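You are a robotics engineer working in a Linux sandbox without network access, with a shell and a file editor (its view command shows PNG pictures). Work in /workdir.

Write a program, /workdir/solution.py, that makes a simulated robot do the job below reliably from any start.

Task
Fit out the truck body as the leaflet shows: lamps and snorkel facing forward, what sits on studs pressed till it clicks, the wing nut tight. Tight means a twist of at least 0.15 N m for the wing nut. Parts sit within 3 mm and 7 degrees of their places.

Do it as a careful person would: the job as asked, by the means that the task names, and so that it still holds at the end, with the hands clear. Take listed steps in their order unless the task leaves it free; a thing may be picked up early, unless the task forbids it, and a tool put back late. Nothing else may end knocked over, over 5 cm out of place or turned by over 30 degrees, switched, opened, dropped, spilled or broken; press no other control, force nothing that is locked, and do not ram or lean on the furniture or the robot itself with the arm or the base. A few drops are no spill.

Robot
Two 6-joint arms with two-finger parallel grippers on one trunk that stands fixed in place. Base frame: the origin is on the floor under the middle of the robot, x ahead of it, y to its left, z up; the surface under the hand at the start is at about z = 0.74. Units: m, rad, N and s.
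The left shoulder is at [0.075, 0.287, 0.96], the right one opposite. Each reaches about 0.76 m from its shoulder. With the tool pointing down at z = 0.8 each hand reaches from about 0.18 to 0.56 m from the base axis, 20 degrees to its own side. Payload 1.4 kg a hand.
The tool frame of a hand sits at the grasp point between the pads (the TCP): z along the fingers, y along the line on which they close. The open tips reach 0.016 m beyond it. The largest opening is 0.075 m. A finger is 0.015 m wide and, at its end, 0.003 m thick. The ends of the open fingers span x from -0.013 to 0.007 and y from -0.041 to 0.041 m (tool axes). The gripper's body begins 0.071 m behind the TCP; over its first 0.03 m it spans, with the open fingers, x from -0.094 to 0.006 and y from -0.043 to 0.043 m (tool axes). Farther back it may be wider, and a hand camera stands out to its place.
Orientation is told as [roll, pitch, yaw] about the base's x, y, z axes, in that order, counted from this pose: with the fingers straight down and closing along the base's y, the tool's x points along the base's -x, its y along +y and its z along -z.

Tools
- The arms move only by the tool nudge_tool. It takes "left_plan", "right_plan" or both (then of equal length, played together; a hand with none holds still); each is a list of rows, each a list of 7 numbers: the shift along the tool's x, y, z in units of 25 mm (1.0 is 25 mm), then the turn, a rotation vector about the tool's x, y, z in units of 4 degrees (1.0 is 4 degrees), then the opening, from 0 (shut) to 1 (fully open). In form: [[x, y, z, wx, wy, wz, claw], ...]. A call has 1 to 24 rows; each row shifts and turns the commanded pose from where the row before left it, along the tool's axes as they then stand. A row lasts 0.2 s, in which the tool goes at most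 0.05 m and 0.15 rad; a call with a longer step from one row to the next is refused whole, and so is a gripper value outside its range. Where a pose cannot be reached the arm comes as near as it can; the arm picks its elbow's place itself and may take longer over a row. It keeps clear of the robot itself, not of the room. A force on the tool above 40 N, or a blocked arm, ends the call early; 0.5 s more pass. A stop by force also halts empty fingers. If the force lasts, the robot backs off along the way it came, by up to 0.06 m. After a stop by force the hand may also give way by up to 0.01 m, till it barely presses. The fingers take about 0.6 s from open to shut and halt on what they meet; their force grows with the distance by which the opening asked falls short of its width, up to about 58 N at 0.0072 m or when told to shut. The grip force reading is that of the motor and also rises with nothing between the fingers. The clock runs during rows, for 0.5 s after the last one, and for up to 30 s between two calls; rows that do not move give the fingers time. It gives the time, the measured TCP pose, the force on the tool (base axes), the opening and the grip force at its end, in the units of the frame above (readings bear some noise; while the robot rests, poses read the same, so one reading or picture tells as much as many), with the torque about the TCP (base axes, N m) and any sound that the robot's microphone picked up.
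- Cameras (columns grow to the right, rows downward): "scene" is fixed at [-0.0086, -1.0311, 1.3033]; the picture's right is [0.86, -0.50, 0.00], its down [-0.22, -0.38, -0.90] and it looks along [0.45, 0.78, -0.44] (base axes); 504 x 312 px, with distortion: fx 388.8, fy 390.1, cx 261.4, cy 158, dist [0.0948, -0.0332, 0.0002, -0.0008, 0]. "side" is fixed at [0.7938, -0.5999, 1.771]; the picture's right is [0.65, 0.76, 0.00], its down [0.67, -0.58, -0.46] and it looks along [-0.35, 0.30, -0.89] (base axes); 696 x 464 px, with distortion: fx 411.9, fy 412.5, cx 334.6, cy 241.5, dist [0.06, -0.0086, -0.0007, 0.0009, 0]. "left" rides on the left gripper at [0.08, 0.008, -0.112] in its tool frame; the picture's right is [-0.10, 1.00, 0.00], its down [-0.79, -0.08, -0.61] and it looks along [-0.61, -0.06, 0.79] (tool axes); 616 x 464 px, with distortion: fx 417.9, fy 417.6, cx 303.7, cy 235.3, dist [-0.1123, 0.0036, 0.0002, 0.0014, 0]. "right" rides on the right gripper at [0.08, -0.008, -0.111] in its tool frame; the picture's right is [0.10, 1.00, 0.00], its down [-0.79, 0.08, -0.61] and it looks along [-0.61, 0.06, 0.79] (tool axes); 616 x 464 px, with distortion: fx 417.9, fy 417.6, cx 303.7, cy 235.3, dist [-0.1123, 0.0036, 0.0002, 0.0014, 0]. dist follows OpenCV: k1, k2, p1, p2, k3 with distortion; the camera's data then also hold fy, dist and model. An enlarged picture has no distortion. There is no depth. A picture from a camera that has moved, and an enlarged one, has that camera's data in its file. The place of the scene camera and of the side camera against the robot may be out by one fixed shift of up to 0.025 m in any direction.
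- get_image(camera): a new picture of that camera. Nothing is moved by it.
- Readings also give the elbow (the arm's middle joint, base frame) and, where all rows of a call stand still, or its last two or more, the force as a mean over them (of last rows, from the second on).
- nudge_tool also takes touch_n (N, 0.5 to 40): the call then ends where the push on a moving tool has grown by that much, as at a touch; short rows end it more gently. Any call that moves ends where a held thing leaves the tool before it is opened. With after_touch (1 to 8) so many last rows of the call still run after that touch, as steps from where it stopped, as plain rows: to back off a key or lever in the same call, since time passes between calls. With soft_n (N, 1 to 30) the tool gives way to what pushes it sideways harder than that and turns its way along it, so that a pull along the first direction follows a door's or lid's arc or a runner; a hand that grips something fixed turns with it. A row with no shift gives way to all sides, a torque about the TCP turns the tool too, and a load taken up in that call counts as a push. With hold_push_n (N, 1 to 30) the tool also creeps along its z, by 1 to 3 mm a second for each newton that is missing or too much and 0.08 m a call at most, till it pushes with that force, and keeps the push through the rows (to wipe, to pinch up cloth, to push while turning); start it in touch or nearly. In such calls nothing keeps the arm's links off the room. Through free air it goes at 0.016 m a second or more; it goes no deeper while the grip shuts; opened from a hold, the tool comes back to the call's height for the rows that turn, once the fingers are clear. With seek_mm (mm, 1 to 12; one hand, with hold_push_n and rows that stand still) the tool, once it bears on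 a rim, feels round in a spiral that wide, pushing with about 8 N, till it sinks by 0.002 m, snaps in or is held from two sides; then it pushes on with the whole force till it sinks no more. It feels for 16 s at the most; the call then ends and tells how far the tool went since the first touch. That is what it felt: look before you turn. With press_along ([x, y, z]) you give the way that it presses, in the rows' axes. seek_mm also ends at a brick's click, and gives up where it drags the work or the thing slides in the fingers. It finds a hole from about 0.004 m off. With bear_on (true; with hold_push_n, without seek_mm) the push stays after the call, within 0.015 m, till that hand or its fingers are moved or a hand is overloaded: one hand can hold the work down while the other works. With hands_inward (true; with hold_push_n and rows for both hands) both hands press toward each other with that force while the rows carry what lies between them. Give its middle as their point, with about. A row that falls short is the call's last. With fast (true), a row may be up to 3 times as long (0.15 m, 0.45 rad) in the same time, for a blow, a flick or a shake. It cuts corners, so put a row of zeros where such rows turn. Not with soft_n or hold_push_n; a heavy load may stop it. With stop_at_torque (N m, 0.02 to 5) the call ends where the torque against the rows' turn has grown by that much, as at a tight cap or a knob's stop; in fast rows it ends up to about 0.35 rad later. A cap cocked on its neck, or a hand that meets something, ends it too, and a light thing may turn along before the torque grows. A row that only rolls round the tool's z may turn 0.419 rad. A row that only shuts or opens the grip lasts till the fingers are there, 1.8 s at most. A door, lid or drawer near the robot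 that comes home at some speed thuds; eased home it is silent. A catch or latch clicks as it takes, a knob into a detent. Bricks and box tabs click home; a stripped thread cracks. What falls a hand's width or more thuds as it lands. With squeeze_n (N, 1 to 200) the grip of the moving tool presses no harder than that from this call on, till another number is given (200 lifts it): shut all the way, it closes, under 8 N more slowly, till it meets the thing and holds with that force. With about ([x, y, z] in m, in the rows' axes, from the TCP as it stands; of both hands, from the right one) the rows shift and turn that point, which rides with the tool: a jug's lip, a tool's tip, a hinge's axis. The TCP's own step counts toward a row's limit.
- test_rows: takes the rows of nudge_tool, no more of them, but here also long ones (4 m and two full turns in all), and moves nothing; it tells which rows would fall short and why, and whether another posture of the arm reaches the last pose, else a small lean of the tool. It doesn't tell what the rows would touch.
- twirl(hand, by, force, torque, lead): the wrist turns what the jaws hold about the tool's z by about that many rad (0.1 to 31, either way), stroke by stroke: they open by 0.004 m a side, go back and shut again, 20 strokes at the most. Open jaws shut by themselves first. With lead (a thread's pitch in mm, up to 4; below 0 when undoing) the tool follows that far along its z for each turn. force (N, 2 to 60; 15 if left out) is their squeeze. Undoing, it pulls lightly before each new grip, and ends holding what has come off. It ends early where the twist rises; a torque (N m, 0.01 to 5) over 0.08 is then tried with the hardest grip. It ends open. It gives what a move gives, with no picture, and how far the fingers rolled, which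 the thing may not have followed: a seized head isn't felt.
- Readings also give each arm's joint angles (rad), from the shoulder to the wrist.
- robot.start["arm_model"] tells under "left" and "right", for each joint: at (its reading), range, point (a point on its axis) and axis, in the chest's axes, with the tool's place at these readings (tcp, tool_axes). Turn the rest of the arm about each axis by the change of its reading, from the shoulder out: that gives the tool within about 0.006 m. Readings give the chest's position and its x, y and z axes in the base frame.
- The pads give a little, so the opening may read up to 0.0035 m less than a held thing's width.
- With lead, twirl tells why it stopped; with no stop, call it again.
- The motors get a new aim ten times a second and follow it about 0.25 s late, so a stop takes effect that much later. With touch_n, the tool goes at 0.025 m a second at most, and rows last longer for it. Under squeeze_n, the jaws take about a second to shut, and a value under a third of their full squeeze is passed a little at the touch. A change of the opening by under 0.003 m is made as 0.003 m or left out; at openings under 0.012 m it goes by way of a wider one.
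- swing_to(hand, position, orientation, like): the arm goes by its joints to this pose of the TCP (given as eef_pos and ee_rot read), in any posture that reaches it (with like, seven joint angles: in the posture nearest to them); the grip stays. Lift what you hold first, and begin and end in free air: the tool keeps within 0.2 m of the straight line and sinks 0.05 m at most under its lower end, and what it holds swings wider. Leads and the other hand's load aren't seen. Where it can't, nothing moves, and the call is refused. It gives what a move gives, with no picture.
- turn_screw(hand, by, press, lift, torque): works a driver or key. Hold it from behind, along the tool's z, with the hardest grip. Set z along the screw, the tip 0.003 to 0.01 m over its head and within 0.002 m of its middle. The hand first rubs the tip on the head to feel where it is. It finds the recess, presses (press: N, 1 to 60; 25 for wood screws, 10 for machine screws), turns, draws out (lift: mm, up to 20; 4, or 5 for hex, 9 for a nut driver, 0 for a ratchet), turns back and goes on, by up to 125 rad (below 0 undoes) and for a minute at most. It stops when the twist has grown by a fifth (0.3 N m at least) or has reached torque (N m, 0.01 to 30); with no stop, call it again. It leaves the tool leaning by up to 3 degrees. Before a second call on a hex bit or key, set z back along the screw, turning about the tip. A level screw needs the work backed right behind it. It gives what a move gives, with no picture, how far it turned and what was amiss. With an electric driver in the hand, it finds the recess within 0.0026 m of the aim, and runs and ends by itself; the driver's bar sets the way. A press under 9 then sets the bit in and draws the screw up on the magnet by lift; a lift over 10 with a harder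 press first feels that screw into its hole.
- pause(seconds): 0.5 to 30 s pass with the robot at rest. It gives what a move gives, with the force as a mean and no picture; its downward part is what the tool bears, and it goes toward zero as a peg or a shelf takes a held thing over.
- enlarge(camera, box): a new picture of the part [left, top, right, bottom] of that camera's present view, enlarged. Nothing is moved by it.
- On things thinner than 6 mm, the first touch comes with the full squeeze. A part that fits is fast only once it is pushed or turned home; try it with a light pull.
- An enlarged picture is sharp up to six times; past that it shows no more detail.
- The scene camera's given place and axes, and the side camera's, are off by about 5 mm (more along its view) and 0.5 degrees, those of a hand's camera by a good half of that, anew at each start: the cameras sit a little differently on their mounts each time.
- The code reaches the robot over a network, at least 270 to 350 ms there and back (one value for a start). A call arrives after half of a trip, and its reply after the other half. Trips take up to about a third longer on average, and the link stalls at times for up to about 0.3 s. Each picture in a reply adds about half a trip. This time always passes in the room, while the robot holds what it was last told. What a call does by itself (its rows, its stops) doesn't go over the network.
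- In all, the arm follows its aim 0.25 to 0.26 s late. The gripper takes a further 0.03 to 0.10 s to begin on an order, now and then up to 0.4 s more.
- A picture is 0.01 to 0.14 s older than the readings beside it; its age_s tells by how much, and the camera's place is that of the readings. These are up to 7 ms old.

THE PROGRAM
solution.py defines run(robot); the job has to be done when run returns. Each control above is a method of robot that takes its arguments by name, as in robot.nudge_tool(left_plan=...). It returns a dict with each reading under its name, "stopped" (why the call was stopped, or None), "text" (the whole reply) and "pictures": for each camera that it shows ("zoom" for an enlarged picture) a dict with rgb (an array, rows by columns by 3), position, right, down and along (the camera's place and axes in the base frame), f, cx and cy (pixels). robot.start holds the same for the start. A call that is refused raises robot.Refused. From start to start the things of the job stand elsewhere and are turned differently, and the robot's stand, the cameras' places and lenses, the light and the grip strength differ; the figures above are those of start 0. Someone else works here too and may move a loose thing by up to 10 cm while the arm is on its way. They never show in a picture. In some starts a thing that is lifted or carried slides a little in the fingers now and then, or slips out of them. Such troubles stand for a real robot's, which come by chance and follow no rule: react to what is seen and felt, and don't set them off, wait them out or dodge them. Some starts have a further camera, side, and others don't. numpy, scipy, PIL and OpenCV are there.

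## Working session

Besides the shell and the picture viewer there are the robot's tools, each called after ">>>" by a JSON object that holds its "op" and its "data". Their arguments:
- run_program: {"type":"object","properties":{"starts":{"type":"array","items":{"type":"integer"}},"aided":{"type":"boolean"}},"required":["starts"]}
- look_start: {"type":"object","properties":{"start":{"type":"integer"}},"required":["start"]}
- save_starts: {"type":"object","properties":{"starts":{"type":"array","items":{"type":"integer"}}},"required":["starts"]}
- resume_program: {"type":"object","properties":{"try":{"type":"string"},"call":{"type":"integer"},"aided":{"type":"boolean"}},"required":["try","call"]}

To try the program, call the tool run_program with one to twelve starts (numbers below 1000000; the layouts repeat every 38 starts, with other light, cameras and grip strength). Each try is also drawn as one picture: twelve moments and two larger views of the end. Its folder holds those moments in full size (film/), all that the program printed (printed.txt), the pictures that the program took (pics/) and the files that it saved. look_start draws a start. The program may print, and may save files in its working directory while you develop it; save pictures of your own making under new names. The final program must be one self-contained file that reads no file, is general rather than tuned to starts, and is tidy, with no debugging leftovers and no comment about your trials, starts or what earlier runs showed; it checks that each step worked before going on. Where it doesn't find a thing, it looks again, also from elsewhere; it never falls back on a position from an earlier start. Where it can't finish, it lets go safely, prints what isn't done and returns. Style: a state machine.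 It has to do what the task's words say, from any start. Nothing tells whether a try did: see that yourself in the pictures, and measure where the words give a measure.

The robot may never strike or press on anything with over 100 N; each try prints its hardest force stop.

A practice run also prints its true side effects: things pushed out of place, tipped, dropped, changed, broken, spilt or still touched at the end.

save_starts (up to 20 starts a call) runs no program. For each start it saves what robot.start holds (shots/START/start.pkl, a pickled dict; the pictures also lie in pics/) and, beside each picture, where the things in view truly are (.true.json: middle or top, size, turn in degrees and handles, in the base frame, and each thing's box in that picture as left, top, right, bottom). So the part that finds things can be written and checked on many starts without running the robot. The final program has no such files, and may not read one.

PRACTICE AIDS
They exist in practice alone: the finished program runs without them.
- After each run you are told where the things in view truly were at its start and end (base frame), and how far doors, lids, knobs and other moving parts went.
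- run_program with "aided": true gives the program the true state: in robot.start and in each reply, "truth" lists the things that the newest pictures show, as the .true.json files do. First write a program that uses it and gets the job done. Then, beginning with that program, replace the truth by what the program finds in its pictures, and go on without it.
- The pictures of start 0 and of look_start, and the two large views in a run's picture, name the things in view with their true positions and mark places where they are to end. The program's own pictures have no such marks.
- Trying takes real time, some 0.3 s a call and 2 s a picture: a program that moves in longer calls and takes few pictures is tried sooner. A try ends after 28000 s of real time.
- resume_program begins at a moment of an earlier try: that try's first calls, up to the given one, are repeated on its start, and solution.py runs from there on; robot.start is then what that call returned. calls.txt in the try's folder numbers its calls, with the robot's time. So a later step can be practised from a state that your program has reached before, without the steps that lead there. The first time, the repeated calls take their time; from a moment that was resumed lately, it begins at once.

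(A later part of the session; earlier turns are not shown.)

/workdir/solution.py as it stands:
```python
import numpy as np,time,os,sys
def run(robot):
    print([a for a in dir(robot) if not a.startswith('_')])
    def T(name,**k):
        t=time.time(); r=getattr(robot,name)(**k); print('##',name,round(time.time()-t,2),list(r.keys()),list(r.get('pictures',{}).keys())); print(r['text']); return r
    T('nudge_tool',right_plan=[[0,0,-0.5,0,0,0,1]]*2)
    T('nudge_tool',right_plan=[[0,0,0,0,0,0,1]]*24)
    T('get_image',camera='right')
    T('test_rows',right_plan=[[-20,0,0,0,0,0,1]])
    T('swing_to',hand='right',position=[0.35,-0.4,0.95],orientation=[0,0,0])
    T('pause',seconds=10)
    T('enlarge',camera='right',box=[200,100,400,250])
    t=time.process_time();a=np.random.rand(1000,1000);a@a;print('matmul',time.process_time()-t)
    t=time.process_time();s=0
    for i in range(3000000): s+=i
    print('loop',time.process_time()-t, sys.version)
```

View /workdir/tmp/a.png

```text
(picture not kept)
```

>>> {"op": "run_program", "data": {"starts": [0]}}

```text
start 0: the program ran to its end; ended at 20 s after 7 calls; force stops 0; side effects: none; picture: runs/005_start0/film.png
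truly, at the start (base frame, m): truck body middle [0.56, -0.126, 0.818], turned -104.0 degrees; fuel can middle [0.44, 0.321, 0.763], turned -100.0 degrees; water can middle [0.27, 0.335, 0.763], turned -54.0 degrees; model extinguisher middle [0.596, 0.177, 0.763], turned -40.0 degrees; spare tyre middle [0.549, 0.311, 0.757], turned -94.0 degrees; roof rack middle [0.612, -0.508, 0.756], turned -59.0 degrees; spot lamp middle [0.303, -0.168, 0.747], turned -122.0 degrees; spot lamp middle [0.371, -0.049, 0.747], turned -43.0 degrees; spot lamp middle [0.251, -0.501, 0.747], turned -157.0 degrees; spot lamp middle [0.362, -0.111, 0.747], turned 95.0 degrees; recovery board middle [0.27, 0.024, 0.756], turned -92.0 degrees; recovery board middle [0.32, 0.022, 0.756], turned -92.0 degrees; cargo case middle [0.304, -0.221, 0.754], turned 5.0 degrees; snorkel middle [0.374, -0.552, 0.748], turned 111.0 degrees; winch middle [0.239, -0.387, 0.751], turned -24.0 degrees; bull bar middle [0.328, -0.382, 0.748], turned -170.0 degrees
truly, at the end (base frame, m): truck body middle [0.56, -0.126, 0.818], turned -104.0 degrees; fuel can middle [0.44, 0.321, 0.763], turned -100.0 degrees; water can middle [0.27, 0.335, 0.763], turned -54.0 degrees; model extinguisher middle [0.596, 0.177, 0.763], turned -40.0 degrees; spare tyre middle [0.549, 0.311, 0.757], turned -94.0 degrees; roof rack middle [0.612, -0.508, 0.756], turned -59.0 degrees; spot lamp middle [0.303, -0.168, 0.747], turned -122.0 degrees; spot lamp middle [0.371, -0.049, 0.747], turned -43.0 degrees; spot lamp middle [0.251, -0.501, 0.747], turned -157.0 degrees; spot lamp middle [0.362, -0.111, 0.747], turned 95.0 degrees; recovery board middle [0.27, 0.024, 0.756], turned -92.0 degrees; recovery board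 middle [0.32, 0.022, 0.756], turned -92.0 degrees; cargo case middle [0.304, -0.221, 0.754], turned 5.0 degrees; snorkel middle [0.374, -0.552, 0.748], turned 111.0 degrees; winch middle [0.239, -0.387, 0.751], turned -24.0 degrees; bull bar middle [0.328, -0.382, 0.748], turned -170.0 degrees
ng_to 0.35 ['stopped', 'text', 'time_s', 'left_eef_pos', 'left_ee_rot', 'left_ft_force', 'left_moment', 'left_width', 'left_finger_force', 'left_joint angles', 'left_elbow', 'right_eef_pos', 'right_ee_rot', 'right_ft_force', 'right_moment', 'right_width', 'right_finger_force', 'right_joint angles', 'right_elbow', 'chest position', 'chest axes', 'pictures'] []
time_s: 9.0
left_eef_pos: [0.2624, 0.0816, 1.0029]
left_ee_rot: [0.006, -0.016, -0.014]
left_ft_force: [0.2, 0.3, 0.3]
left_moment: [0.02, -0.03, -0.02]
left_width: 0.0751
left_finger_force: 0.1
left_joint angles: [0.733, 0.216, 0.0, 1.492, 1.424, 1.585, 0.719]
left_elbow: [0.117, 0.249, 1.218]
right_eef_pos: [0.3476, -0.398, 0.9553]
right_ee_rot: [0.0, 0.005, -0.051]
right_ft_force: [2.1, -0.6, 1.6]
right_moment: [0.02, 0.1, -0.09]
right_width: 0.0751
right_finger_force: 0.0
right_joint angles: [-0.293, 0.291, 0.0, 1.588, 1.267, 1.573, -0.243]
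right_elbow: [0.152, -0.328, 1.213]
chest position: [-0.0001, -0.0003, 0.9599]
chest axes: [[1.0, -0.0001, 0.0], [0.0001, 1.0, 0.0], [0.0, 0.0, 1.0]]
## pause 1.79 ['stopped', 'text', 'time_s', 'left_eef_pos', 'left_ee_rot', 'left_ft_force', 'left_mean force', 'left_moment', 'left_width', 'left_finger_force', 'left_joint angles', 'left_elbow', 'right_eef_pos', 'right_ee_rot', 'right_ft_force', 'right_mean force', 'right_moment', 'right_width', 'right_finger_force', 'right_joint angles', 'right_elbow', 'chest position', 'chest axes', 'pictures'] []
time_s: 19.8
left_eef_pos: [0.2625, 0.0817, 1.0029]
left_ee_rot: [0.006, -0.016, -0.014]
left_ft_force: [-0.9, 0.7, 0.5]
left_mean force: [-0.11, -0.01, -0.04]
left_moment: [0.03, -0.02, -0.03]
left_width: 0.0751
left_finger_force: 0.1
left_joint angles: [0.733, 0.216, 0.0, 1.492, 1.424, 1.585, 0.719]
left_elbow: [0.117, 0.249, 1.218]
right_eef_pos: [0.3495, -0.4003, 0.9543]
right_ee_rot: [-0.002, -0.002, -0.014]
right_ft_force: [1.0, -0.7, 1.8]
right_mean force: [1.07, -0.51, 1.66]
right_moment: [0.01, 0.07, -0.06]
right_width: 0.0751
right_finger_force: 0.0
right_joint angles: [-0.293, 0.291, 0.0, 1.59, 1.255, 1.573, -0.279]
right_elbow: [0.152, -0.328, 1.213]
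chest position: [-0.0001, -0.0003, 0.9599]
chest axes: [[1.0, 0.0, 0.0], [0.0, 1.0, 0.0], [0.0, 0.0, 1.0]]
## enlarge 0.62 ['stopped', 'text', '3.02 times; it has an f, cx and cy of its own', 'pictures'] ['zoom']
3.02 times; it has an f, cx and cy of its own
matmul 0.07477156700000001
loop 0.15810265099999998 3.13.15 (main, Aug  5 2026, 12:25:43) [GCC 15.3.0]
```

```bash
cd /workdir; cat runs/005*/printed.txt | cut -c1-400 | grep -v '^left_' | head -150; cat runs/005*/calls.txt; ls runs/005*/pics
```

```text
['Refused', 'start']
## nudge_tool 0.29 ['stopped', 'text', 'time_s', 'left_eef_pos', 'left_ee_rot', 'left_ft_force', 'left_moment', 'left_width', 'left_finger_force', 'left_joint angles', 'left_elbow', 'right_eef_pos', 'right_ee_rot', 'right_ft_force', 'right_moment', 'right_width', 'right_finger_force', 'right_joint angles', 'right_elbow', "right joints allow a turn about the tool's z of", 'chest position', 'chest a
time_s: 1.1
right_eef_pos: [0.312, -0.2437, 1.0245]
right_ee_rot: [0.016, -0.016, 0.004]
right_ft_force: [-3.0, -1.1, -3.6]
right_moment: [0.05, -0.05, 0.0]
right_width: 0.0751
right_finger_force: 0.1
right_joint angles: [0.182, 0.106, 0.0, 1.532, 1.484, 1.559, 0.178]
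right_elbow: [0.107, -0.291, 1.2219]
right joints allow a turn about the tool's z of: [1.92, -2.269]
chest position: [-0.0001, -0.0003, 0.9599]
chest axes: [[1.0, 0.0, 0.0], [0.0, 1.0, 0.0], [0.0, 0.0, 1.0]]
## nudge_tool 0.98 ['stopped', 'text', 'time_s', 'left_eef_pos', 'left_ee_rot', 'left_ft_force', 'left_mean force', 'left_moment', 'left_width', 'left_finger_force', 'left_joint angles', 'left_elbow', 'right_eef_pos', 'right_ee_rot', 'right_ft_force', 'right_mean force', 'right_moment', 'right_width', 'right_finger_force', 'right_joint angles', 'right_elbow', "right joints allow a turn about the t
time_s: 6.8
right_eef_pos: [0.3091, -0.2442, 1.0256]
right_ee_rot: [0.012, -0.003, 0.004]
right_ft_force: [-4.6, -1.6, -3.1]
right_mean force: [-4.53, -0.88, -3.65]
right_moment: [0.0, -0.08, 0.02]
right_width: 0.0751
right_finger_force: 0.0
right_joint angles: [0.182, 0.108, 0.0, 1.529, 1.497, 1.559, 0.178]
right_elbow: [0.1081, -0.291, 1.222]
right joints allow a turn about the tool's z of: [1.92, -2.269]
chest position: [-0.0001, -0.0003, 0.9599]
chest axes: [[1.0, 0.0, 0.0], [0.0, 1.0, 0.0], [0.0, 0.0, 1.0]]
## get_image 0.73 ['stopped', 'text', 'taken', 'pictures'] ['right']
taken
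## test_rows 0.17 ['stopped', 'text', 'right hand would fall short', 'pictures'] []
right hand would fall short: row 1 (row 1: joint 4 at its end (1 is at the shoulder); short by 0.46 m and 0.0 rad; no clear posture reaches the last pose from here)
## swing_to 0.35 ['stopped', 'text', 'time_s', 'left_eef_pos', 'left_ee_rot', 'left_ft_force', 'left_moment', 'left_width', 'left_finger_force', 'left_joint angles', 'left_elbow', 'right_eef_pos', 'right_ee_rot', 'right_ft_force', 'right_moment', 'right_width', 'right_finger_force', 'right_joint angles', 'right_elbow', 'chest position', 'chest axes', 'pictures'] []
time_s: 9.0
right_eef_pos: [0.3476, -0.398, 0.9553]
right_ee_rot: [0.0, 0.005, -0.051]
right_ft_force: [2.1, -0.6, 1.6]
right_moment: [0.02, 0.1, -0.09]
right_width: 0.0751
right_finger_force: 0.0
right_joint angles: [-0.293, 0.291, 0.0, 1.588, 1.267, 1.573, -0.243]
right_elbow: [0.152, -0.328, 1.213]
chest position: [-0.0001, -0.0003, 0.9599]
chest axes: [[1.0, -0.0001, 0.0], [0.0001, 1.0, 0.0], [0.0, 0.0, 1.0]]
## pause 1.79 ['stopped', 'text', 'time_s', 'left_eef_pos', 'left_ee_rot', 'left_ft_force', 'left_mean force', 'left_moment', 'left_width', 'left_finger_force', 'left_joint angles', 'left_elbow', 'right_eef_pos', 'right_ee_rot', 'right_ft_force', 'right_mean force', 'right_moment', 'right_width', 'right_finger_force', 'right_joint angles', 'right_elbow', 'chest position', 'chest axes', 'pictures']
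time_s: 19.8
right_eef_pos: [0.3495, -0.4003, 0.9543]
right_ee_rot: [-0.002, -0.002, -0.014]
right_ft_force: [1.0, -0.7, 1.8]
right_mean force: [1.07, -0.51, 1.66]
right_moment: [0.01, 0.07, -0.06]
right_width: 0.0751
right_finger_force: 0.0
right_joint angles: [-0.293, 0.291, 0.0, 1.59, 1.255, 1.573, -0.279]
right_elbow: [0.152, -0.328, 1.213]
chest position: [-0.0001, -0.0003, 0.9599]
chest axes: [[1.0, 0.0, 0.0], [0.0, 1.0, 0.0], [0.0, 0.0, 1.0]]
## enlarge 0.62 ['stopped', 'text', '3.02 times; it has an f, cx and cy of its own', 'pictures'] ['zoom']
3.02 times; it has an f, cx and cy of its own
matmul 0.07477156700000001
loop 0.15810265099999998 3.13.15 (main, Aug  5 2026, 12:25:43) [GCC 15.3.0]
1 1.1 s nudge_tool
2 6.8 s nudge_tool
3 7.1 s get_image
4 7.6 s test_rows
5 9.0 s swing_to
6 19.8 s pause
7 20.2 s enlarge
000_left.json
000_left.png
000_right.json
000_right.png
000_scene.json
000_scene.png
000_side.json
000_side.png
004_right.json
004_right.png
009_zoom.json
009_zoom.png
```

```bash
cd /workdir; mkdir -p dev; cat > dev/k0.py <<'E'
import numpy as np, cv2
from scipy.spatial.transform import Rotation as Rot
def rx(a): c,s=np.cos(a),np.sin(a); return np.array([[1,0,0],[0,c,-s],[0,s,c]])
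def ry(a): c,s=np.cos(a),np.sin(a); return np.array([[c,0,s],[0,1,0],[-s,0,c]])
def rz(a): c,s=np.cos(a),np.sin(a); return np.array([[c,-s,0],[s,c,0],[0,0,1]])
def pose(R=np.eye(3),p=(0,0,0)):
    T=np.eye(4);T[:3,:3]=R;T[:3,3]=p;return T
inv=np.linalg.inv
DOWN=np.diag([-1.,1,-1])
def read_pose(r,h):
    a=r[h+'_ee_rot']; return pose(rz(a[2])@ry(a[1])@rx(a[0])@DOWN,r[h+'_eef_pos'])
def rpy(R): return Rot.from_matrix(R@DOWN).as_euler('xyz')
def canon(r,h):
    q=np.delete(np.array(r[h+'_joint angles']),2)
    if h=='left': q[0]*=-1;q[4]=np.pi-q[4];q[5]*=-1
    return q
L1,L2,BEND,L3,TOOL=0.264,0.25224,0.2402,0.074,np.array([0.0442,0,0.166])
def fk(q,h):
    b=np.array([0.06,0.3 if h=='left' else -0.3,0.96]);Z=rz(q[0]);d=lambda a:Z@np.array([np.sin(a),0,np.cos(a)])
    p=q[1]+q[2]+q[3]
    W=b+Z[:,0]*0.02+L1*d(q[1])+L2*d(q[1]+q[2]-BEND)+L3*d(p)
    R=Z@ry(p)@rx(q[4]-np.pi/2)@rz(q[5]);return pose(R,W+R@TOOL)
LO=np.array([-2.5,-1.53,0.3,-1.535,0.035,-2.059]);HI=np.array([2.5,2.05,3.05,1.535,3.106,2.059])
def ik(T,h,m=0.05):
    b=np.array([0.06,0.3 if h=='left' else -0.3,0.96]);R=T[:3,:3];W=T[:3,3]-R@TOOL-b
    q1=np.arctan2(W[1],W[0]);M=rz(-q1)@R;z=M[:,2]
    q5=np.arccos(np.clip(z[1],-1,1));p=np.arctan2(z[0],z[2])%(2*np.pi)
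    N=(ry(p)@rx(q5-np.pi/2)).T@M;q6=np.arctan2(N[1,0],N[0,0])
    u=np.hypot(W[0],W[1])-0.02-L3*np.sin(p);v=W[2]-L3*np.cos(p)
    c=(u*u+v*v-L1*L1-L2*L2)/(2*L1*L2)
    if abs(c)>1:return None
    e=np.arccos(c);q2=np.arctan2(u,v)-np.arctan2(L2*np.sin(e),L1+L2*np.cos(e));q3=e+BEND
    q=np.array([q1,q2,q3,p-q2-q3,q5,q6])
    return q if (q>LO+m).all() and (q<HI-m).all() else None
def campose(p):
    R=np.c_[p['right'],p['down'],p['along']];u,_,v=np.linalg.svd(R);return pose(u@v,p['position'])
def K(p): return np.array([[p['f'],0,p['cx']],[0,p.get('fy',p['f']),p['cy']],[0,0,1.]])
def proj(p,X,T=None):
    T=campose(p) if T is None else T;Y=(np.atleast_2d(X)-T[:3,3])@T[:3,:3]
    return cv2.projectPoints(Y.reshape(-1,1,3).astype(float),np.zeros(3),np.zeros(3),K(p),np.array(p.get('dist',np.zeros(5)),float))[0].reshape(-1,2)
E
cat > dev/t1.py <<'E'
import pickle,json,sys;sys.path.insert(0,'dev')
from k0 import *
from scipy.optimize import least_squares
np.set_printoptions(precision=1,suppress=True,linewidth=200)
for i in range(0,38,2):
  s=pickle.load(open(f'shots/{i}/start.pkl','rb'));out=[]
  for h in('left','right'):
    T=read_pose(s,h);q=canon(s,h);F=fk(q,h);p=s['pictures'][h];C=campose(p);M=inv(T)@C
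    th=[t for t in json.load(open(f'shots/{i}/pics/000_{h}.true.json'))['things'] if max(t['size'])<0.11 and t['box'][0]>2 and t['box'][1]>2 and t['box'][2]<613 and t['box'][3]<461]
    o=f"{h[0]} fk {(F-T)[:3,3]*1e3} cam {M[:3,3]*1e3} {np.degrees(Rot.from_matrix(M[:3,:3]).as_rotvec())} n{len(th)}"
    if len(th)>=5:
      X=np.array([t['centre'] for t in th]);U=np.array([[(t['box'][0]+t['box'][2])/2,(t['box'][1]+t['box'][3])/2] for t in th])
      f=lambda x:(proj(p,X,T@pose(Rot.from_rotvec(x[3:]).as_matrix(),x[:3])@M)-U).ravel()
      r=least_squares(f,np.zeros(6),loss='soft_l1');o+=f" err {r.x[:3]*1e3} {np.degrees(r.x[3:])} rms {np.median(abs(r.fun)):.1f}"
    print(i,o, p['f'],p['cx'])
E
python3 dev/t1.py
```

```text
Traceback (most recent call last):
  File "/workdir/dev/t1.py", line 9, in <module>
    th=[t for t in json.load(open(f'shots/{i}/pics/000_{h}.true.json'))['things'] if max(t['size'])<0.11 and t['box'][0]>2 and t['box'][1]>2 and t['box'][2]<613 and t['box'][3]<461]
                                                                                                             ~^^^^^^^
KeyError: 'box'
```

```bash
cd /workdir; sed -i "s/if max(t\['size'\])<0.11 and/if 'box' in t and max(t['size'])<0.11 and/" dev/t1.py; python3 dev/t1.py; python3 - <<'E'
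import json,glob
ks=set()
for f in glob.glob('/workdir/shots/*/pics/*.true.json'):
    for t in json.load(open(f))['things']: ks.add((t['name'],tuple(sorted(t.keys()))))
for k in sorted(ks):
    if len(k[1])!=7: print(k)
print({k[0] for k in ks})
E
```

```text
0 l fk [0.1 0.  0.2] cam [  80.6    7.6 -111.7] [-28.4 -31.4  91.8] n8 err [0.4 0.3 0.9] [-1.9 -0.3  1.3] rms 0.4 417.9 303.7
0 r fk [-0.1 -0.2  0.1] cam [  80.4   -8.4 -112. ] [-30.6 -27.8  81.2] n4 417.9 303.7
2 l fk [-0.   0.1  0.2] cam [  81.5    8.2 -111.1] [-28.5 -31.2  91.7] n3 417.9 303.7
2 r fk [-0.4  0.5  0.5] cam [  80.7   -7.7 -112. ] [-30.5 -27.7  81.1] n3 417.9 303.7
4 l fk [ 0.2 -0.   0.1] cam [  79.2    7.3 -112. ] [-28.6 -31.5  91.8] n7 err [11.2 12.4 12.3] [-4.8 -0.7  0.9] rms 0.9 417.9 303.7
4 r fk [-0.3  0.3  0.4] cam [  79.3   -7.6 -112.1] [-30.6 -27.8  81.1] n7 err [ 9.4 -2.5  4. ] [-1.  -4.1  0.7] rms 0.7 417.9 303.7
6 l fk [0.1 0.3 0.2] cam [  80.1    7.1 -111.9] [-28.3 -31.5  91.8] n7 err [-0.2 -0.8  2.1] [-1.   0.4  1.1] rms 0.4 417.9 303.7
6 r fk [-0.  -0.3  0.2] cam [  79.8   -8.5 -112.2] [-30.5 -27.8  81.1] n3 417.9 303.7
8 l fk [-0.4  0.3  0.2] cam [  79.3    8.3 -111.8] [-28.4 -31.4  91.8] n2 417.9 303.7
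8 r fk [ 0.  -0.2  0.1] cam [  79.8   -7.5 -112. ] [-30.5 -27.7  81.1] n8 err [-2.3  0.2  3.2] [0.5 2.  1.5] rms 0.5 417.9 303.7
10 l fk [-0.2  0.1  0.5] cam [  79.7    7.2 -112.2] [-28.4 -31.4  91.8] n8 err [-9.8  0.1  2. ] [-4.4  0.3  0.1] rms 0.6 417.9 303.7
10 r fk [-0.2  0.1  0.3] cam [  79.6   -8.1 -112.3] [-30.5 -27.7  81.1] n6 err [3.8 4.8 0.1] [ 0.6  0.2 -1.3] rms 0.6 417.9 303.7
12 l fk [0.1 0.2 0.9] cam [  79.3    8.7 -112.1] [-28.6 -31.5  91.7] n5 err [  0.2 -12.6   0.2] [-2.4 -1.5  2.3] rms 0.5 417.9 303.7
12 r fk [-0.1  0.1  0.2] cam [  80.    -7.  -112.2] [-30.6 -27.9  81.1] n3 417.9 303.7
14 l fk [-0.1  0.   0.2] cam [  80.6    7.3 -111.5] [-28.5 -31.3  91.8] n5 err [ 1.9 -1.4  3.3] [-1.3  0.7  2.8] rms 0.4 417.9 303.7
14 r fk [0.  0.  0.8] cam [  80.3   -8.1 -112.3] [-30.6 -27.7  81.1] n4 417.9 303.7
16 l fk [-0.5 -0.2  0.2] cam [  79.1    7.6 -112. ] [-28.3 -31.3  91.8] n6 err [ 4.9 10.3  2.7] [ 0.  -0.4 -0.8] rms 0.3 417.9 303.7
16 r fk [-0.3  0.3  0.3] cam [  79.4   -7.8 -112.1] [-30.6 -27.7  81.2] n7 err [-13.3  -0.3   1. ] [0.9 2.8 2.4] rms 0.4 417.9 303.7
18 l fk [-0.5 -0.   0.5] cam [  81.1    7.7 -112. ] [-28.5 -31.4  91.7] n3 417.9 303.7
18 r fk [-0.2  0.2  0.3] cam [  80.3   -8.2 -111.8] [-30.7 -27.7  81.1] n7 err [ 4.6 -9.5  2.1] [3.  2.8 5.2] rms 0.5 417.9 303.7
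20 l fk [-0.2  0.1  0.2] cam [  79.     8.1 -111.8] [-28.4 -31.4  91.8] n9 err [ 6.2  0.5 -0. ] [-0.1 -0.   0.8] rms 0.7 417.9 303.7
20 r fk [-0.5  0.2  0.5] cam [  80.    -7.1 -112.1] [-30.5 -27.7  81.1] n6 err [-4.1  7.  -6.9] [0.6 0.5 0.7] rms 0.3 417.9 303.7
22 l fk [0.1 0.  0.4] cam [  80.9    7.1 -112. ] [-28.5 -31.4  91.7] n7 err [-0.5 24.6 -8.8] [-0.3  3.2  0.5] rms 0.4 417.9 303.7
22 r fk [0.1 0.  0.3] cam [  80.1   -8.7 -112.3] [-30.6 -27.7  81.1] n6 err [ 3.4  8.7 -1.6] [-0.5 -4.4 -0.6] rms 0.8 417.9 303.7
24 l fk [-0.   0.3  0.3] cam [  79.5    7.3 -111.6] [-28.4 -31.3  91.8] n7 err [2.1 2.1 5.6] [-3.1 -2.3 -3.4] rms 0.4 417.9 303.7
24 r fk [-0.   0.2  0.5] cam [  80.7   -7.9 -110.9] [-30.5 -27.7  81. ] n8 err [-12.3  -4.4  -1.4] [-2.5  2.7 -3.5] rms 0.4 417.9 303.7
26 l fk [-0.1  0.3  0.7] cam [  81.1    7.5 -112.2] [-28.5 -31.3  91.8] n5 err [1.  2.8 3.7] [ 0.1 -3.5  1.2] rms 0.6 417.9 303.7
26 r fk [-0.2 -0.1 -0.1] cam [  80.4   -8.6 -112.2] [-30.6 -27.7  81. ] n3 417.9 303.7
28 l fk [-0.5 -0.3  0.3] cam [  81.4    7.9 -111.9] [-28.5 -31.4  91.8] n3 417.9 303.7
28 r fk [-0.   0.   0.5] cam [  80.5   -8.1 -112. ] [-30.5 -27.8  81.2] n10 err [ 2.9  3.1 -1.4] [-2.2 -0.5  2.2] rms 0.7 417.9 303.7
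30 l fk [-0.2 -0.   0.3] cam [  80.9    7.9 -112.1] [-28.4 -31.4  91.7] n7 err [-1.4 -4.8 -1.9] [ 0.6 -0.5 -1.2] rms 0.6 417.9 303.7
30 r fk [-0.1  0.1  0.6] cam [  80.7   -8.5 -112.3] [-30.6 -27.7  81.2] n4 417.9 303.7
32 l fk [-0.5 -0.   0. ] cam [  79.9    6.9 -111.8] [-28.5 -31.2  91.8] n6 err [-17.4  -1.2  -7.3] [-4.2  5.9  1.1] rms 0.4 417.9 303.7
32 r fk [-0.3 -0.1  0.1] cam [  79.7   -8.5 -111.7] [-30.7 -27.6  81.2] n2 417.9 303.7
34 l fk [-0.5  0.1  0. ] cam [  80.3    8.4 -112. ] [-28.5 -31.4  91.7] n8 err [  3.   -9.3 -11.2] [-1.8  2.4 -1. ] rms 1.0 417.9 303.7
34 r fk [ 0.1 -0.   0.6] cam [  80.6   -7.5 -112.2] [-30.6 -27.8  81.1] n5 err [ 8.9 -5.9 13.3] [-2.4 -0.7 -1.4] rms 0.8 417.9 303.7
36 l fk [-0.1  0.1  0.2] cam [  80.9    7.5 -112.1] [-28.4 -31.3  91.8] n3 417.9 303.7
36 r fk [-0.4 -0.2  0.4] cam [  80.4   -8.4 -112.5] [-30.5 -27.6  81.1] n1 417.9 303.7
('bull bar', ('centre', 'foot_top_z', 'name', 'size', 'tilt', 'yaw'))
('cargo case', ('centre', 'foot_top_z', 'name', 'size', 'tilt', 'yaw'))
('fuel can', ('centre', 'foot_top_z', 'name', 'size', 'tilt', 'yaw'))
('model extinguisher', ('centre', 'foot_top_z', 'name', 'size', 'tilt', 'yaw'))
('recovery board', ('centre', 'foot_top_z', 'name', 'size', 'tilt', 'yaw'))
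('roof rack', ('centre', 'foot_top_z', 'name', 'size', 'tilt', 'yaw'))
('snorkel', ('centre', 'foot_top_z', 'name', 'size', 'tilt', 'yaw'))
('spare tyre', ('centre', 'foot_top_z', 'name', 'size', 'tilt', 'yaw'))
('spot lamp', ('centre', 'foot_top_z', 'name', 'size', 'tilt', 'yaw'))
('water can', ('centre', 'foot_top_z', 'name', 'size', 'tilt', 'yaw'))
('winch', ('centre', 'foot_top_z', 'name', 'size', 'tilt', 'yaw'))
{'bull bar', 'roof rack', 'snorkel', 'truck body', 'fuel can', 'cargo case', 'recovery board', 'spot lamp', 'winch', 'model extinguisher', 'spare tyre', 'water can'}
```

```bash
cd /workdir; cat > dev/survey.py <<'E'
import pickle,json
def run(robot):
    s=robot.start; log=[]
    mount={h:inv(read_pose(s,h))@campose(s['pictures'][h]) for h in('left','right')}
    things=[(t['name'],np.array(t['centre']),max(t['size'])) for t in s['truth'] if t['name']!='truck body']
    tr=[t for t in s['truth'] if t['name']=='truck body'][0];TT=pose(rz(np.radians(tr['yaw'])),[*tr['centre'][:2],0.74])
    park={'left':[0.2,0.45,1.0],'right':[0.2,-0.45,1.0]}
    for h in park: robot.swing_to(hand=h,position=park[h],orientation=[0,0,0.7 if h=='left' else -0.7])
    def views(X,dist,zmin):
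        out=[]
        for h in('left','right'):
            for az in np.radians(np.arange(0,360,20)):
                for el in np.radians([0,15,30,45,60]):
                    v=np.array([np.sin(el)*np.cos(az),np.sin(el)*np.sin(az),-np.cos(el)])
                    for roll in np.radians(np.arange(0,360,30)):
                        R=rz(az)@ry(np.pi-el)@rz(roll)@rx(-0.27)
                        T=pose(R,X-v*dist)@inv(mount[h])
                        q=ik(T,h,0.1)
                        P=(T@np.array([[0,0,0.016,1],[-.094,.043,-.071,1],[-.094,-.043,-.071,1],[.11,0,-.11,1],[0,0,-.166,1]]).T).T
                        if q is None or P[:,2].min()<zmin or P[:,0].min()<0.2 or P[:,0].max()>0.68 or (T[1,3]*(1 if h=='left' else -1))<-0.12: continue
                        out.append((h,T,v,q))
        return out
    last=[None]
    def shoot(name,X,dist,zmin,n,size):
        V=views(X,dist,zmin);chosen=[]
        for k in range(n):
            if not V: break
            i=int(np.argmax([min([np.linalg.norm(v[2]-c[2]) for c in chosen]) if chosen else -v[2][2] for v in V]));chosen.append(V[i])
        for h,T,v,q in sorted(chosen,key=lambda c:c[0]):
            try:
                if last[0] and last[0]!=h: robot.swing_to(hand=last[0],position=park[last[0]],orientation=[0,0,0.7 if last[0]=='left' else -0.7])
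                last[0]=h
                U=T.copy();U[2,3]+=0.07
                if ik(U,h) is not None: robot.swing_to(hand=h,position=list(U[:3,3]),orientation=list(rpy(U[:3,:3])))
                robot.swing_to(hand=h,position=list(T[:3,3]),orientation=list(rpy(T[:3,:3])))
            except robot.Refused as e: continue
            r=robot.pause(seconds=1.5);p=robot.get_image(camera=h)['pictures'][h];z=None
            if size:
                u=proj(p,X)[0];w=np.clip((size+0.06)/dist*418/2,50,300)
                try: z=robot.enlarge(camera=h,box=[max(0,u[0]-w),max(0,u[1]-w*.75),min(616,u[0]+w),min(464,u[1]+w*.75)])['pictures']['zoom']
                except robot.Refused: pass
            log.append(dict(name=name,hand=h,read={k:v for k,v in r.items() if k!='pictures'},pic=p,zoom=z))
            if ik(U,h) is not None:
                try: robot.swing_to(hand=h,position=list(U[:3,3]),orientation=list(rpy(U[:3,:3])))
                except robot.Refused: pass
    for n,X in dict(front=[.22,0,.04],hood=[.1,-.05,.1],roof=[0,0,.15],bed=[-.15,0,.05],bed2=[-.15,-.04,.05]).items():
        shoot('truck_'+n,(TT@[*X,1])[:3],0.33,0.93,6,0.12 if n in('front','bed2') else 0)
    things+=[('cooler',np.array(EXTRA[0]),0.05),('nut',np.array(EXTRA[1]),0.03)]
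    for n,X,sz in things: shoot(n,X,0.3,0.9,4,sz)
    pickle.dump(dict(log=log,truth=s['truth']),open('survey.pkl','wb'))
E
python3 - <<'E'
import sys,pickle;sys.path.insert(0,'/workdir/dev')
from k0 import *
s=pickle.load(open('/workdir/shots/0/start.pkl','rb'));p=s['pictures']['side'];C=campose(p)
for u,z in(((432,147),.755),((451,138),.748)):
    d=C[:3,:3]@np.r_[cv2.undistortPoints(np.array([[u]],float),K(p),p['dist']).ravel(),1];print(C[:3,3]+d*(z-C[2,3])/d[2])
print([ (t['name'],proj(p,t['centre']),t['box']) for t in __import__('json').load(open('/workdir/shots/0/pics/000_side.true.json'))['things'][1:4]])
E
```

```text
[0.33727453 0.19676127 0.755     ]
[0.34861885 0.27413736 0.748     ]
[('fuel can', array([[484.72316076, 144.00204049]]), [474, 131, 489, 148]), ('water can', array([[446.81551297, 111.20084995]]), [437, 100, 451, 115]), ('model extinguisher', array([[494.23791893, 201.57684613]]), [487, 191, 496, 202])]
```

```bash
cd /workdir; (cat dev/k0.py; echo "EXTRA=[(0.352,0.195,0.755),(0.364,0.272,0.748)]"; cat dev/survey.py) > solution.py
```

```text
(no output)
```

>>> {"op": "run_program", "data": {"starts": [0], "aided": true}}

```text
start 0: the program ran to its end; ended at 569 s after 429 calls; force stops 0; side effects: none; picture: runs/006_start0/film.png
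truly, at the start (base frame, m): truck body middle [0.56, -0.126, 0.818], turned -104.0 degrees; fuel can middle [0.44, 0.321, 0.763], turned -100.0 degrees; water can middle [0.27, 0.335, 0.763], turned -54.0 degrees; model extinguisher middle [0.596, 0.177, 0.763], turned -40.0 degrees; spare tyre middle [0.549, 0.311, 0.757], turned -94.0 degrees; roof rack middle [0.612, -0.508, 0.756], turned -59.0 degrees; spot lamp middle [0.303, -0.168, 0.747], turned -122.0 degrees; spot lamp middle [0.371, -0.049, 0.747], turned -43.0 degrees; spot lamp middle [0.251, -0.501, 0.747], turned -157.0 degrees; spot lamp middle [0.362, -0.111, 0.747], turned 95.0 degrees; recovery board middle [0.27, 0.024, 0.756], turned -92.0 degrees; recovery board middle [0.32, 0.022, 0.756], turned -92.0 degrees; cargo case middle [0.304, -0.221, 0.754], turned 5.0 degrees; snorkel middle [0.374, -0.552, 0.748], turned 111.0 degrees; winch middle [0.239, -0.387, 0.751], turned -24.0 degrees; bull bar middle [0.328, -0.382, 0.748], turned -170.0 degrees
truly, at the end (base frame, m): truck body middle [0.56, -0.126, 0.818], turned -104.0 degrees; fuel can middle [0.44, 0.321, 0.763], turned -100.0 degrees; water can middle [0.27, 0.335, 0.763], turned -54.0 degrees; model extinguisher middle [0.596, 0.177, 0.763], turned -40.0 degrees; spare tyre middle [0.549, 0.311, 0.757], turned -94.0 degrees; roof rack middle [0.612, -0.508, 0.756], turned -59.0 degrees; spot lamp middle [0.303, -0.168, 0.747], turned -122.0 degrees; spot lamp middle [0.371, -0.049, 0.747], turned -43.0 degrees; spot lamp middle [0.251, -0.501, 0.747], turned -157.0 degrees; spot lamp middle [0.362, -0.111, 0.747], turned 95.0 degrees; recovery board middle [0.27, 0.024, 0.756], turned -92.0 degrees; recovery board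 middle [0.32, 0.022, 0.756], turned -92.0 degrees; cargo case middle [0.304, -0.221, 0.754], turned 5.0 degrees; snorkel middle [0.374, -0.552, 0.748], turned 111.0 degrees; winch middle [0.239, -0.387, 0.751], turned -24.0 degrees; bull bar middle [0.328, -0.382, 0.748], turned -170.0 degrees
```

```bash
cd /workdir; ls runs/006*; tail -3 runs/006*/calls.txt; cat runs/006*/printed.txt | tail
```

```text
calls.txt
film
film.png
pics
printed.txt
solution.py
survey.pkl
427 566.7 s get_image
428 567.1 s enlarge
429 568.5 s swing_to
```

```bash
cd /workdir; cp runs/006_start0/survey.pkl survey0.pkl; cat > dev/util.py <<'E'
import numpy as np,cv2
def sheet(ims,out,cols,labels=None,w=None,gamma=1.0):
    if w: ims=[cv2.resize(i,(w,int(i.shape[0]*w/i.shape[1])),interpolation=cv2.INTER_AREA if i.shape[1]>w else cv2.INTER_CUBIC) for i in ims]
    W=max(i.shape[1] for i in ims);H=max(i.shape[0] for i in ims);M=np.zeros((H*((len(ims)+cols-1)//cols),W*cols,3),np.uint8)
    for k,i in enumerate(ims):
        if gamma!=1: i=(255*(i/255.)**gamma).astype(np.uint8)
        y,x=k//cols*H,k%cols*W;M[y:y+i.shape[0],x:x+i.shape[1]]=i
        cv2.putText(M,str(labels[k] if labels else k),(x+3,y+14),0,0.45,(255,0,255),1,cv2.LINE_AA)
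    cv2.imwrite(out,M[...,::-1])
E
python3 - <<'E'
import sys,pickle;sys.path.insert(0,'/workdir/dev')
from util import *
L=pickle.load(open('/workdir/survey0.pkl','rb'))['log']
print([(i,l['name'],l['hand'][0]) for i,l in enumerate(L)])
I=[i for i,l in enumerate(L) if l['name'].startswith('truck')]
sheet([L[i]['pic']['rgb'] for i in I],'/workdir/tmp/a.png',5,I,w=380)
E
```

```text
[(0, 'truck_front', 'r'), (1, 'truck_front', 'r'), (2, 'truck_front', 'r'), (3, 'truck_front', 'r'), (4, 'truck_front', 'r'), (5, 'truck_front', 'r'), (6, 'truck_hood', 'l'), (7, 'truck_hood', 'l'), (8, 'truck_hood', 'r'), (9, 'truck_hood', 'r'), (10, 'truck_hood', 'r'), (11, 'truck_hood', 'r'), (12, 'truck_roof', 'l'), (13, 'truck_roof', 'l'), (14, 'truck_roof', 'l'), (15, 'truck_roof', 'r'), (16, 'truck_roof', 'r'), (17, 'truck_roof', 'r'), (18, 'truck_bed', 'l'), (19, 'truck_bed', 'l'), (20, 'truck_bed', 'l'), (21, 'truck_bed', 'l'), (22, 'truck_bed', 'r'), (23, 'truck_bed', 'r'), (24, 'truck_bed2', 'l'), (25, 'truck_bed2', 'l'), (26, 'truck_bed2', 'l'), (27, 'truck_bed2', 'l'), (28, 'truck_bed2', 'l'), (29, 'truck_bed2', 'r'), (30, 'fuel can', 'l'), (31, 'fuel can', 'l'), (32, 'fuel can', 'l'), (33, 'fuel can', 'l'), (34, 'water can', 'l'), (35, 'water can', 'l'), (36, 'water can', 'l'), (37, 'water can', 'l'), (38, 'model extinguisher', 'l'), (39, 'model extinguisher', 'l'), (40, 'model extinguisher', 'l'), (41, 'model extinguisher', 'l'), (42, 'spare tyre', 'l'), (43, 'spare tyre', 'l'), (44, 'spare tyre', 'l'), (45, 'spare tyre', 'l'), (46, 'roof rack', 'r'), (47, 'roof rack', 'r'), (48, 'roof rack', 'r'), (49, 'roof rack', 'r'), (50, 'recovery board', 'l'), (51, 'recovery board', 'l'), (52, 'recovery board', 'l'), (53, 'recovery board', 'l'), (54, 'recovery board', 'l'), (55, 'recovery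 board', 'l'), (56, 'recovery board', 'l'), (57, 'recovery board', 'l'), (58, 'cargo case', 'r'), (59, 'cargo case', 'r'), (60, 'cargo case', 'r'), (61, 'cargo case', 'r'), (62, 'snorkel', 'r'), (63, 'snorkel', 'r'), (64, 'snorkel', 'r'), (65, 'snorkel', 'r'), (66, 'winch', 'r'), (67, 'winch', 'r'), (68, 'winch', 'r'), (69, 'winch', 'r'), (70, 'bull bar', 'r'), (71, 'bull bar', 'r'), (72, 'bull bar', 'r'), (73, 'bull bar', 'r'), (74, 'cooler', 'l'), (75, 'cooler', 'l'), (76, 'cooler', 'l'), (77, 'cooler', 'l'), (78, 'nut', 'l'), (79, 'nut', 'l'), (80, 'nut', 'l'), (81, 'nut', 'l')]
```

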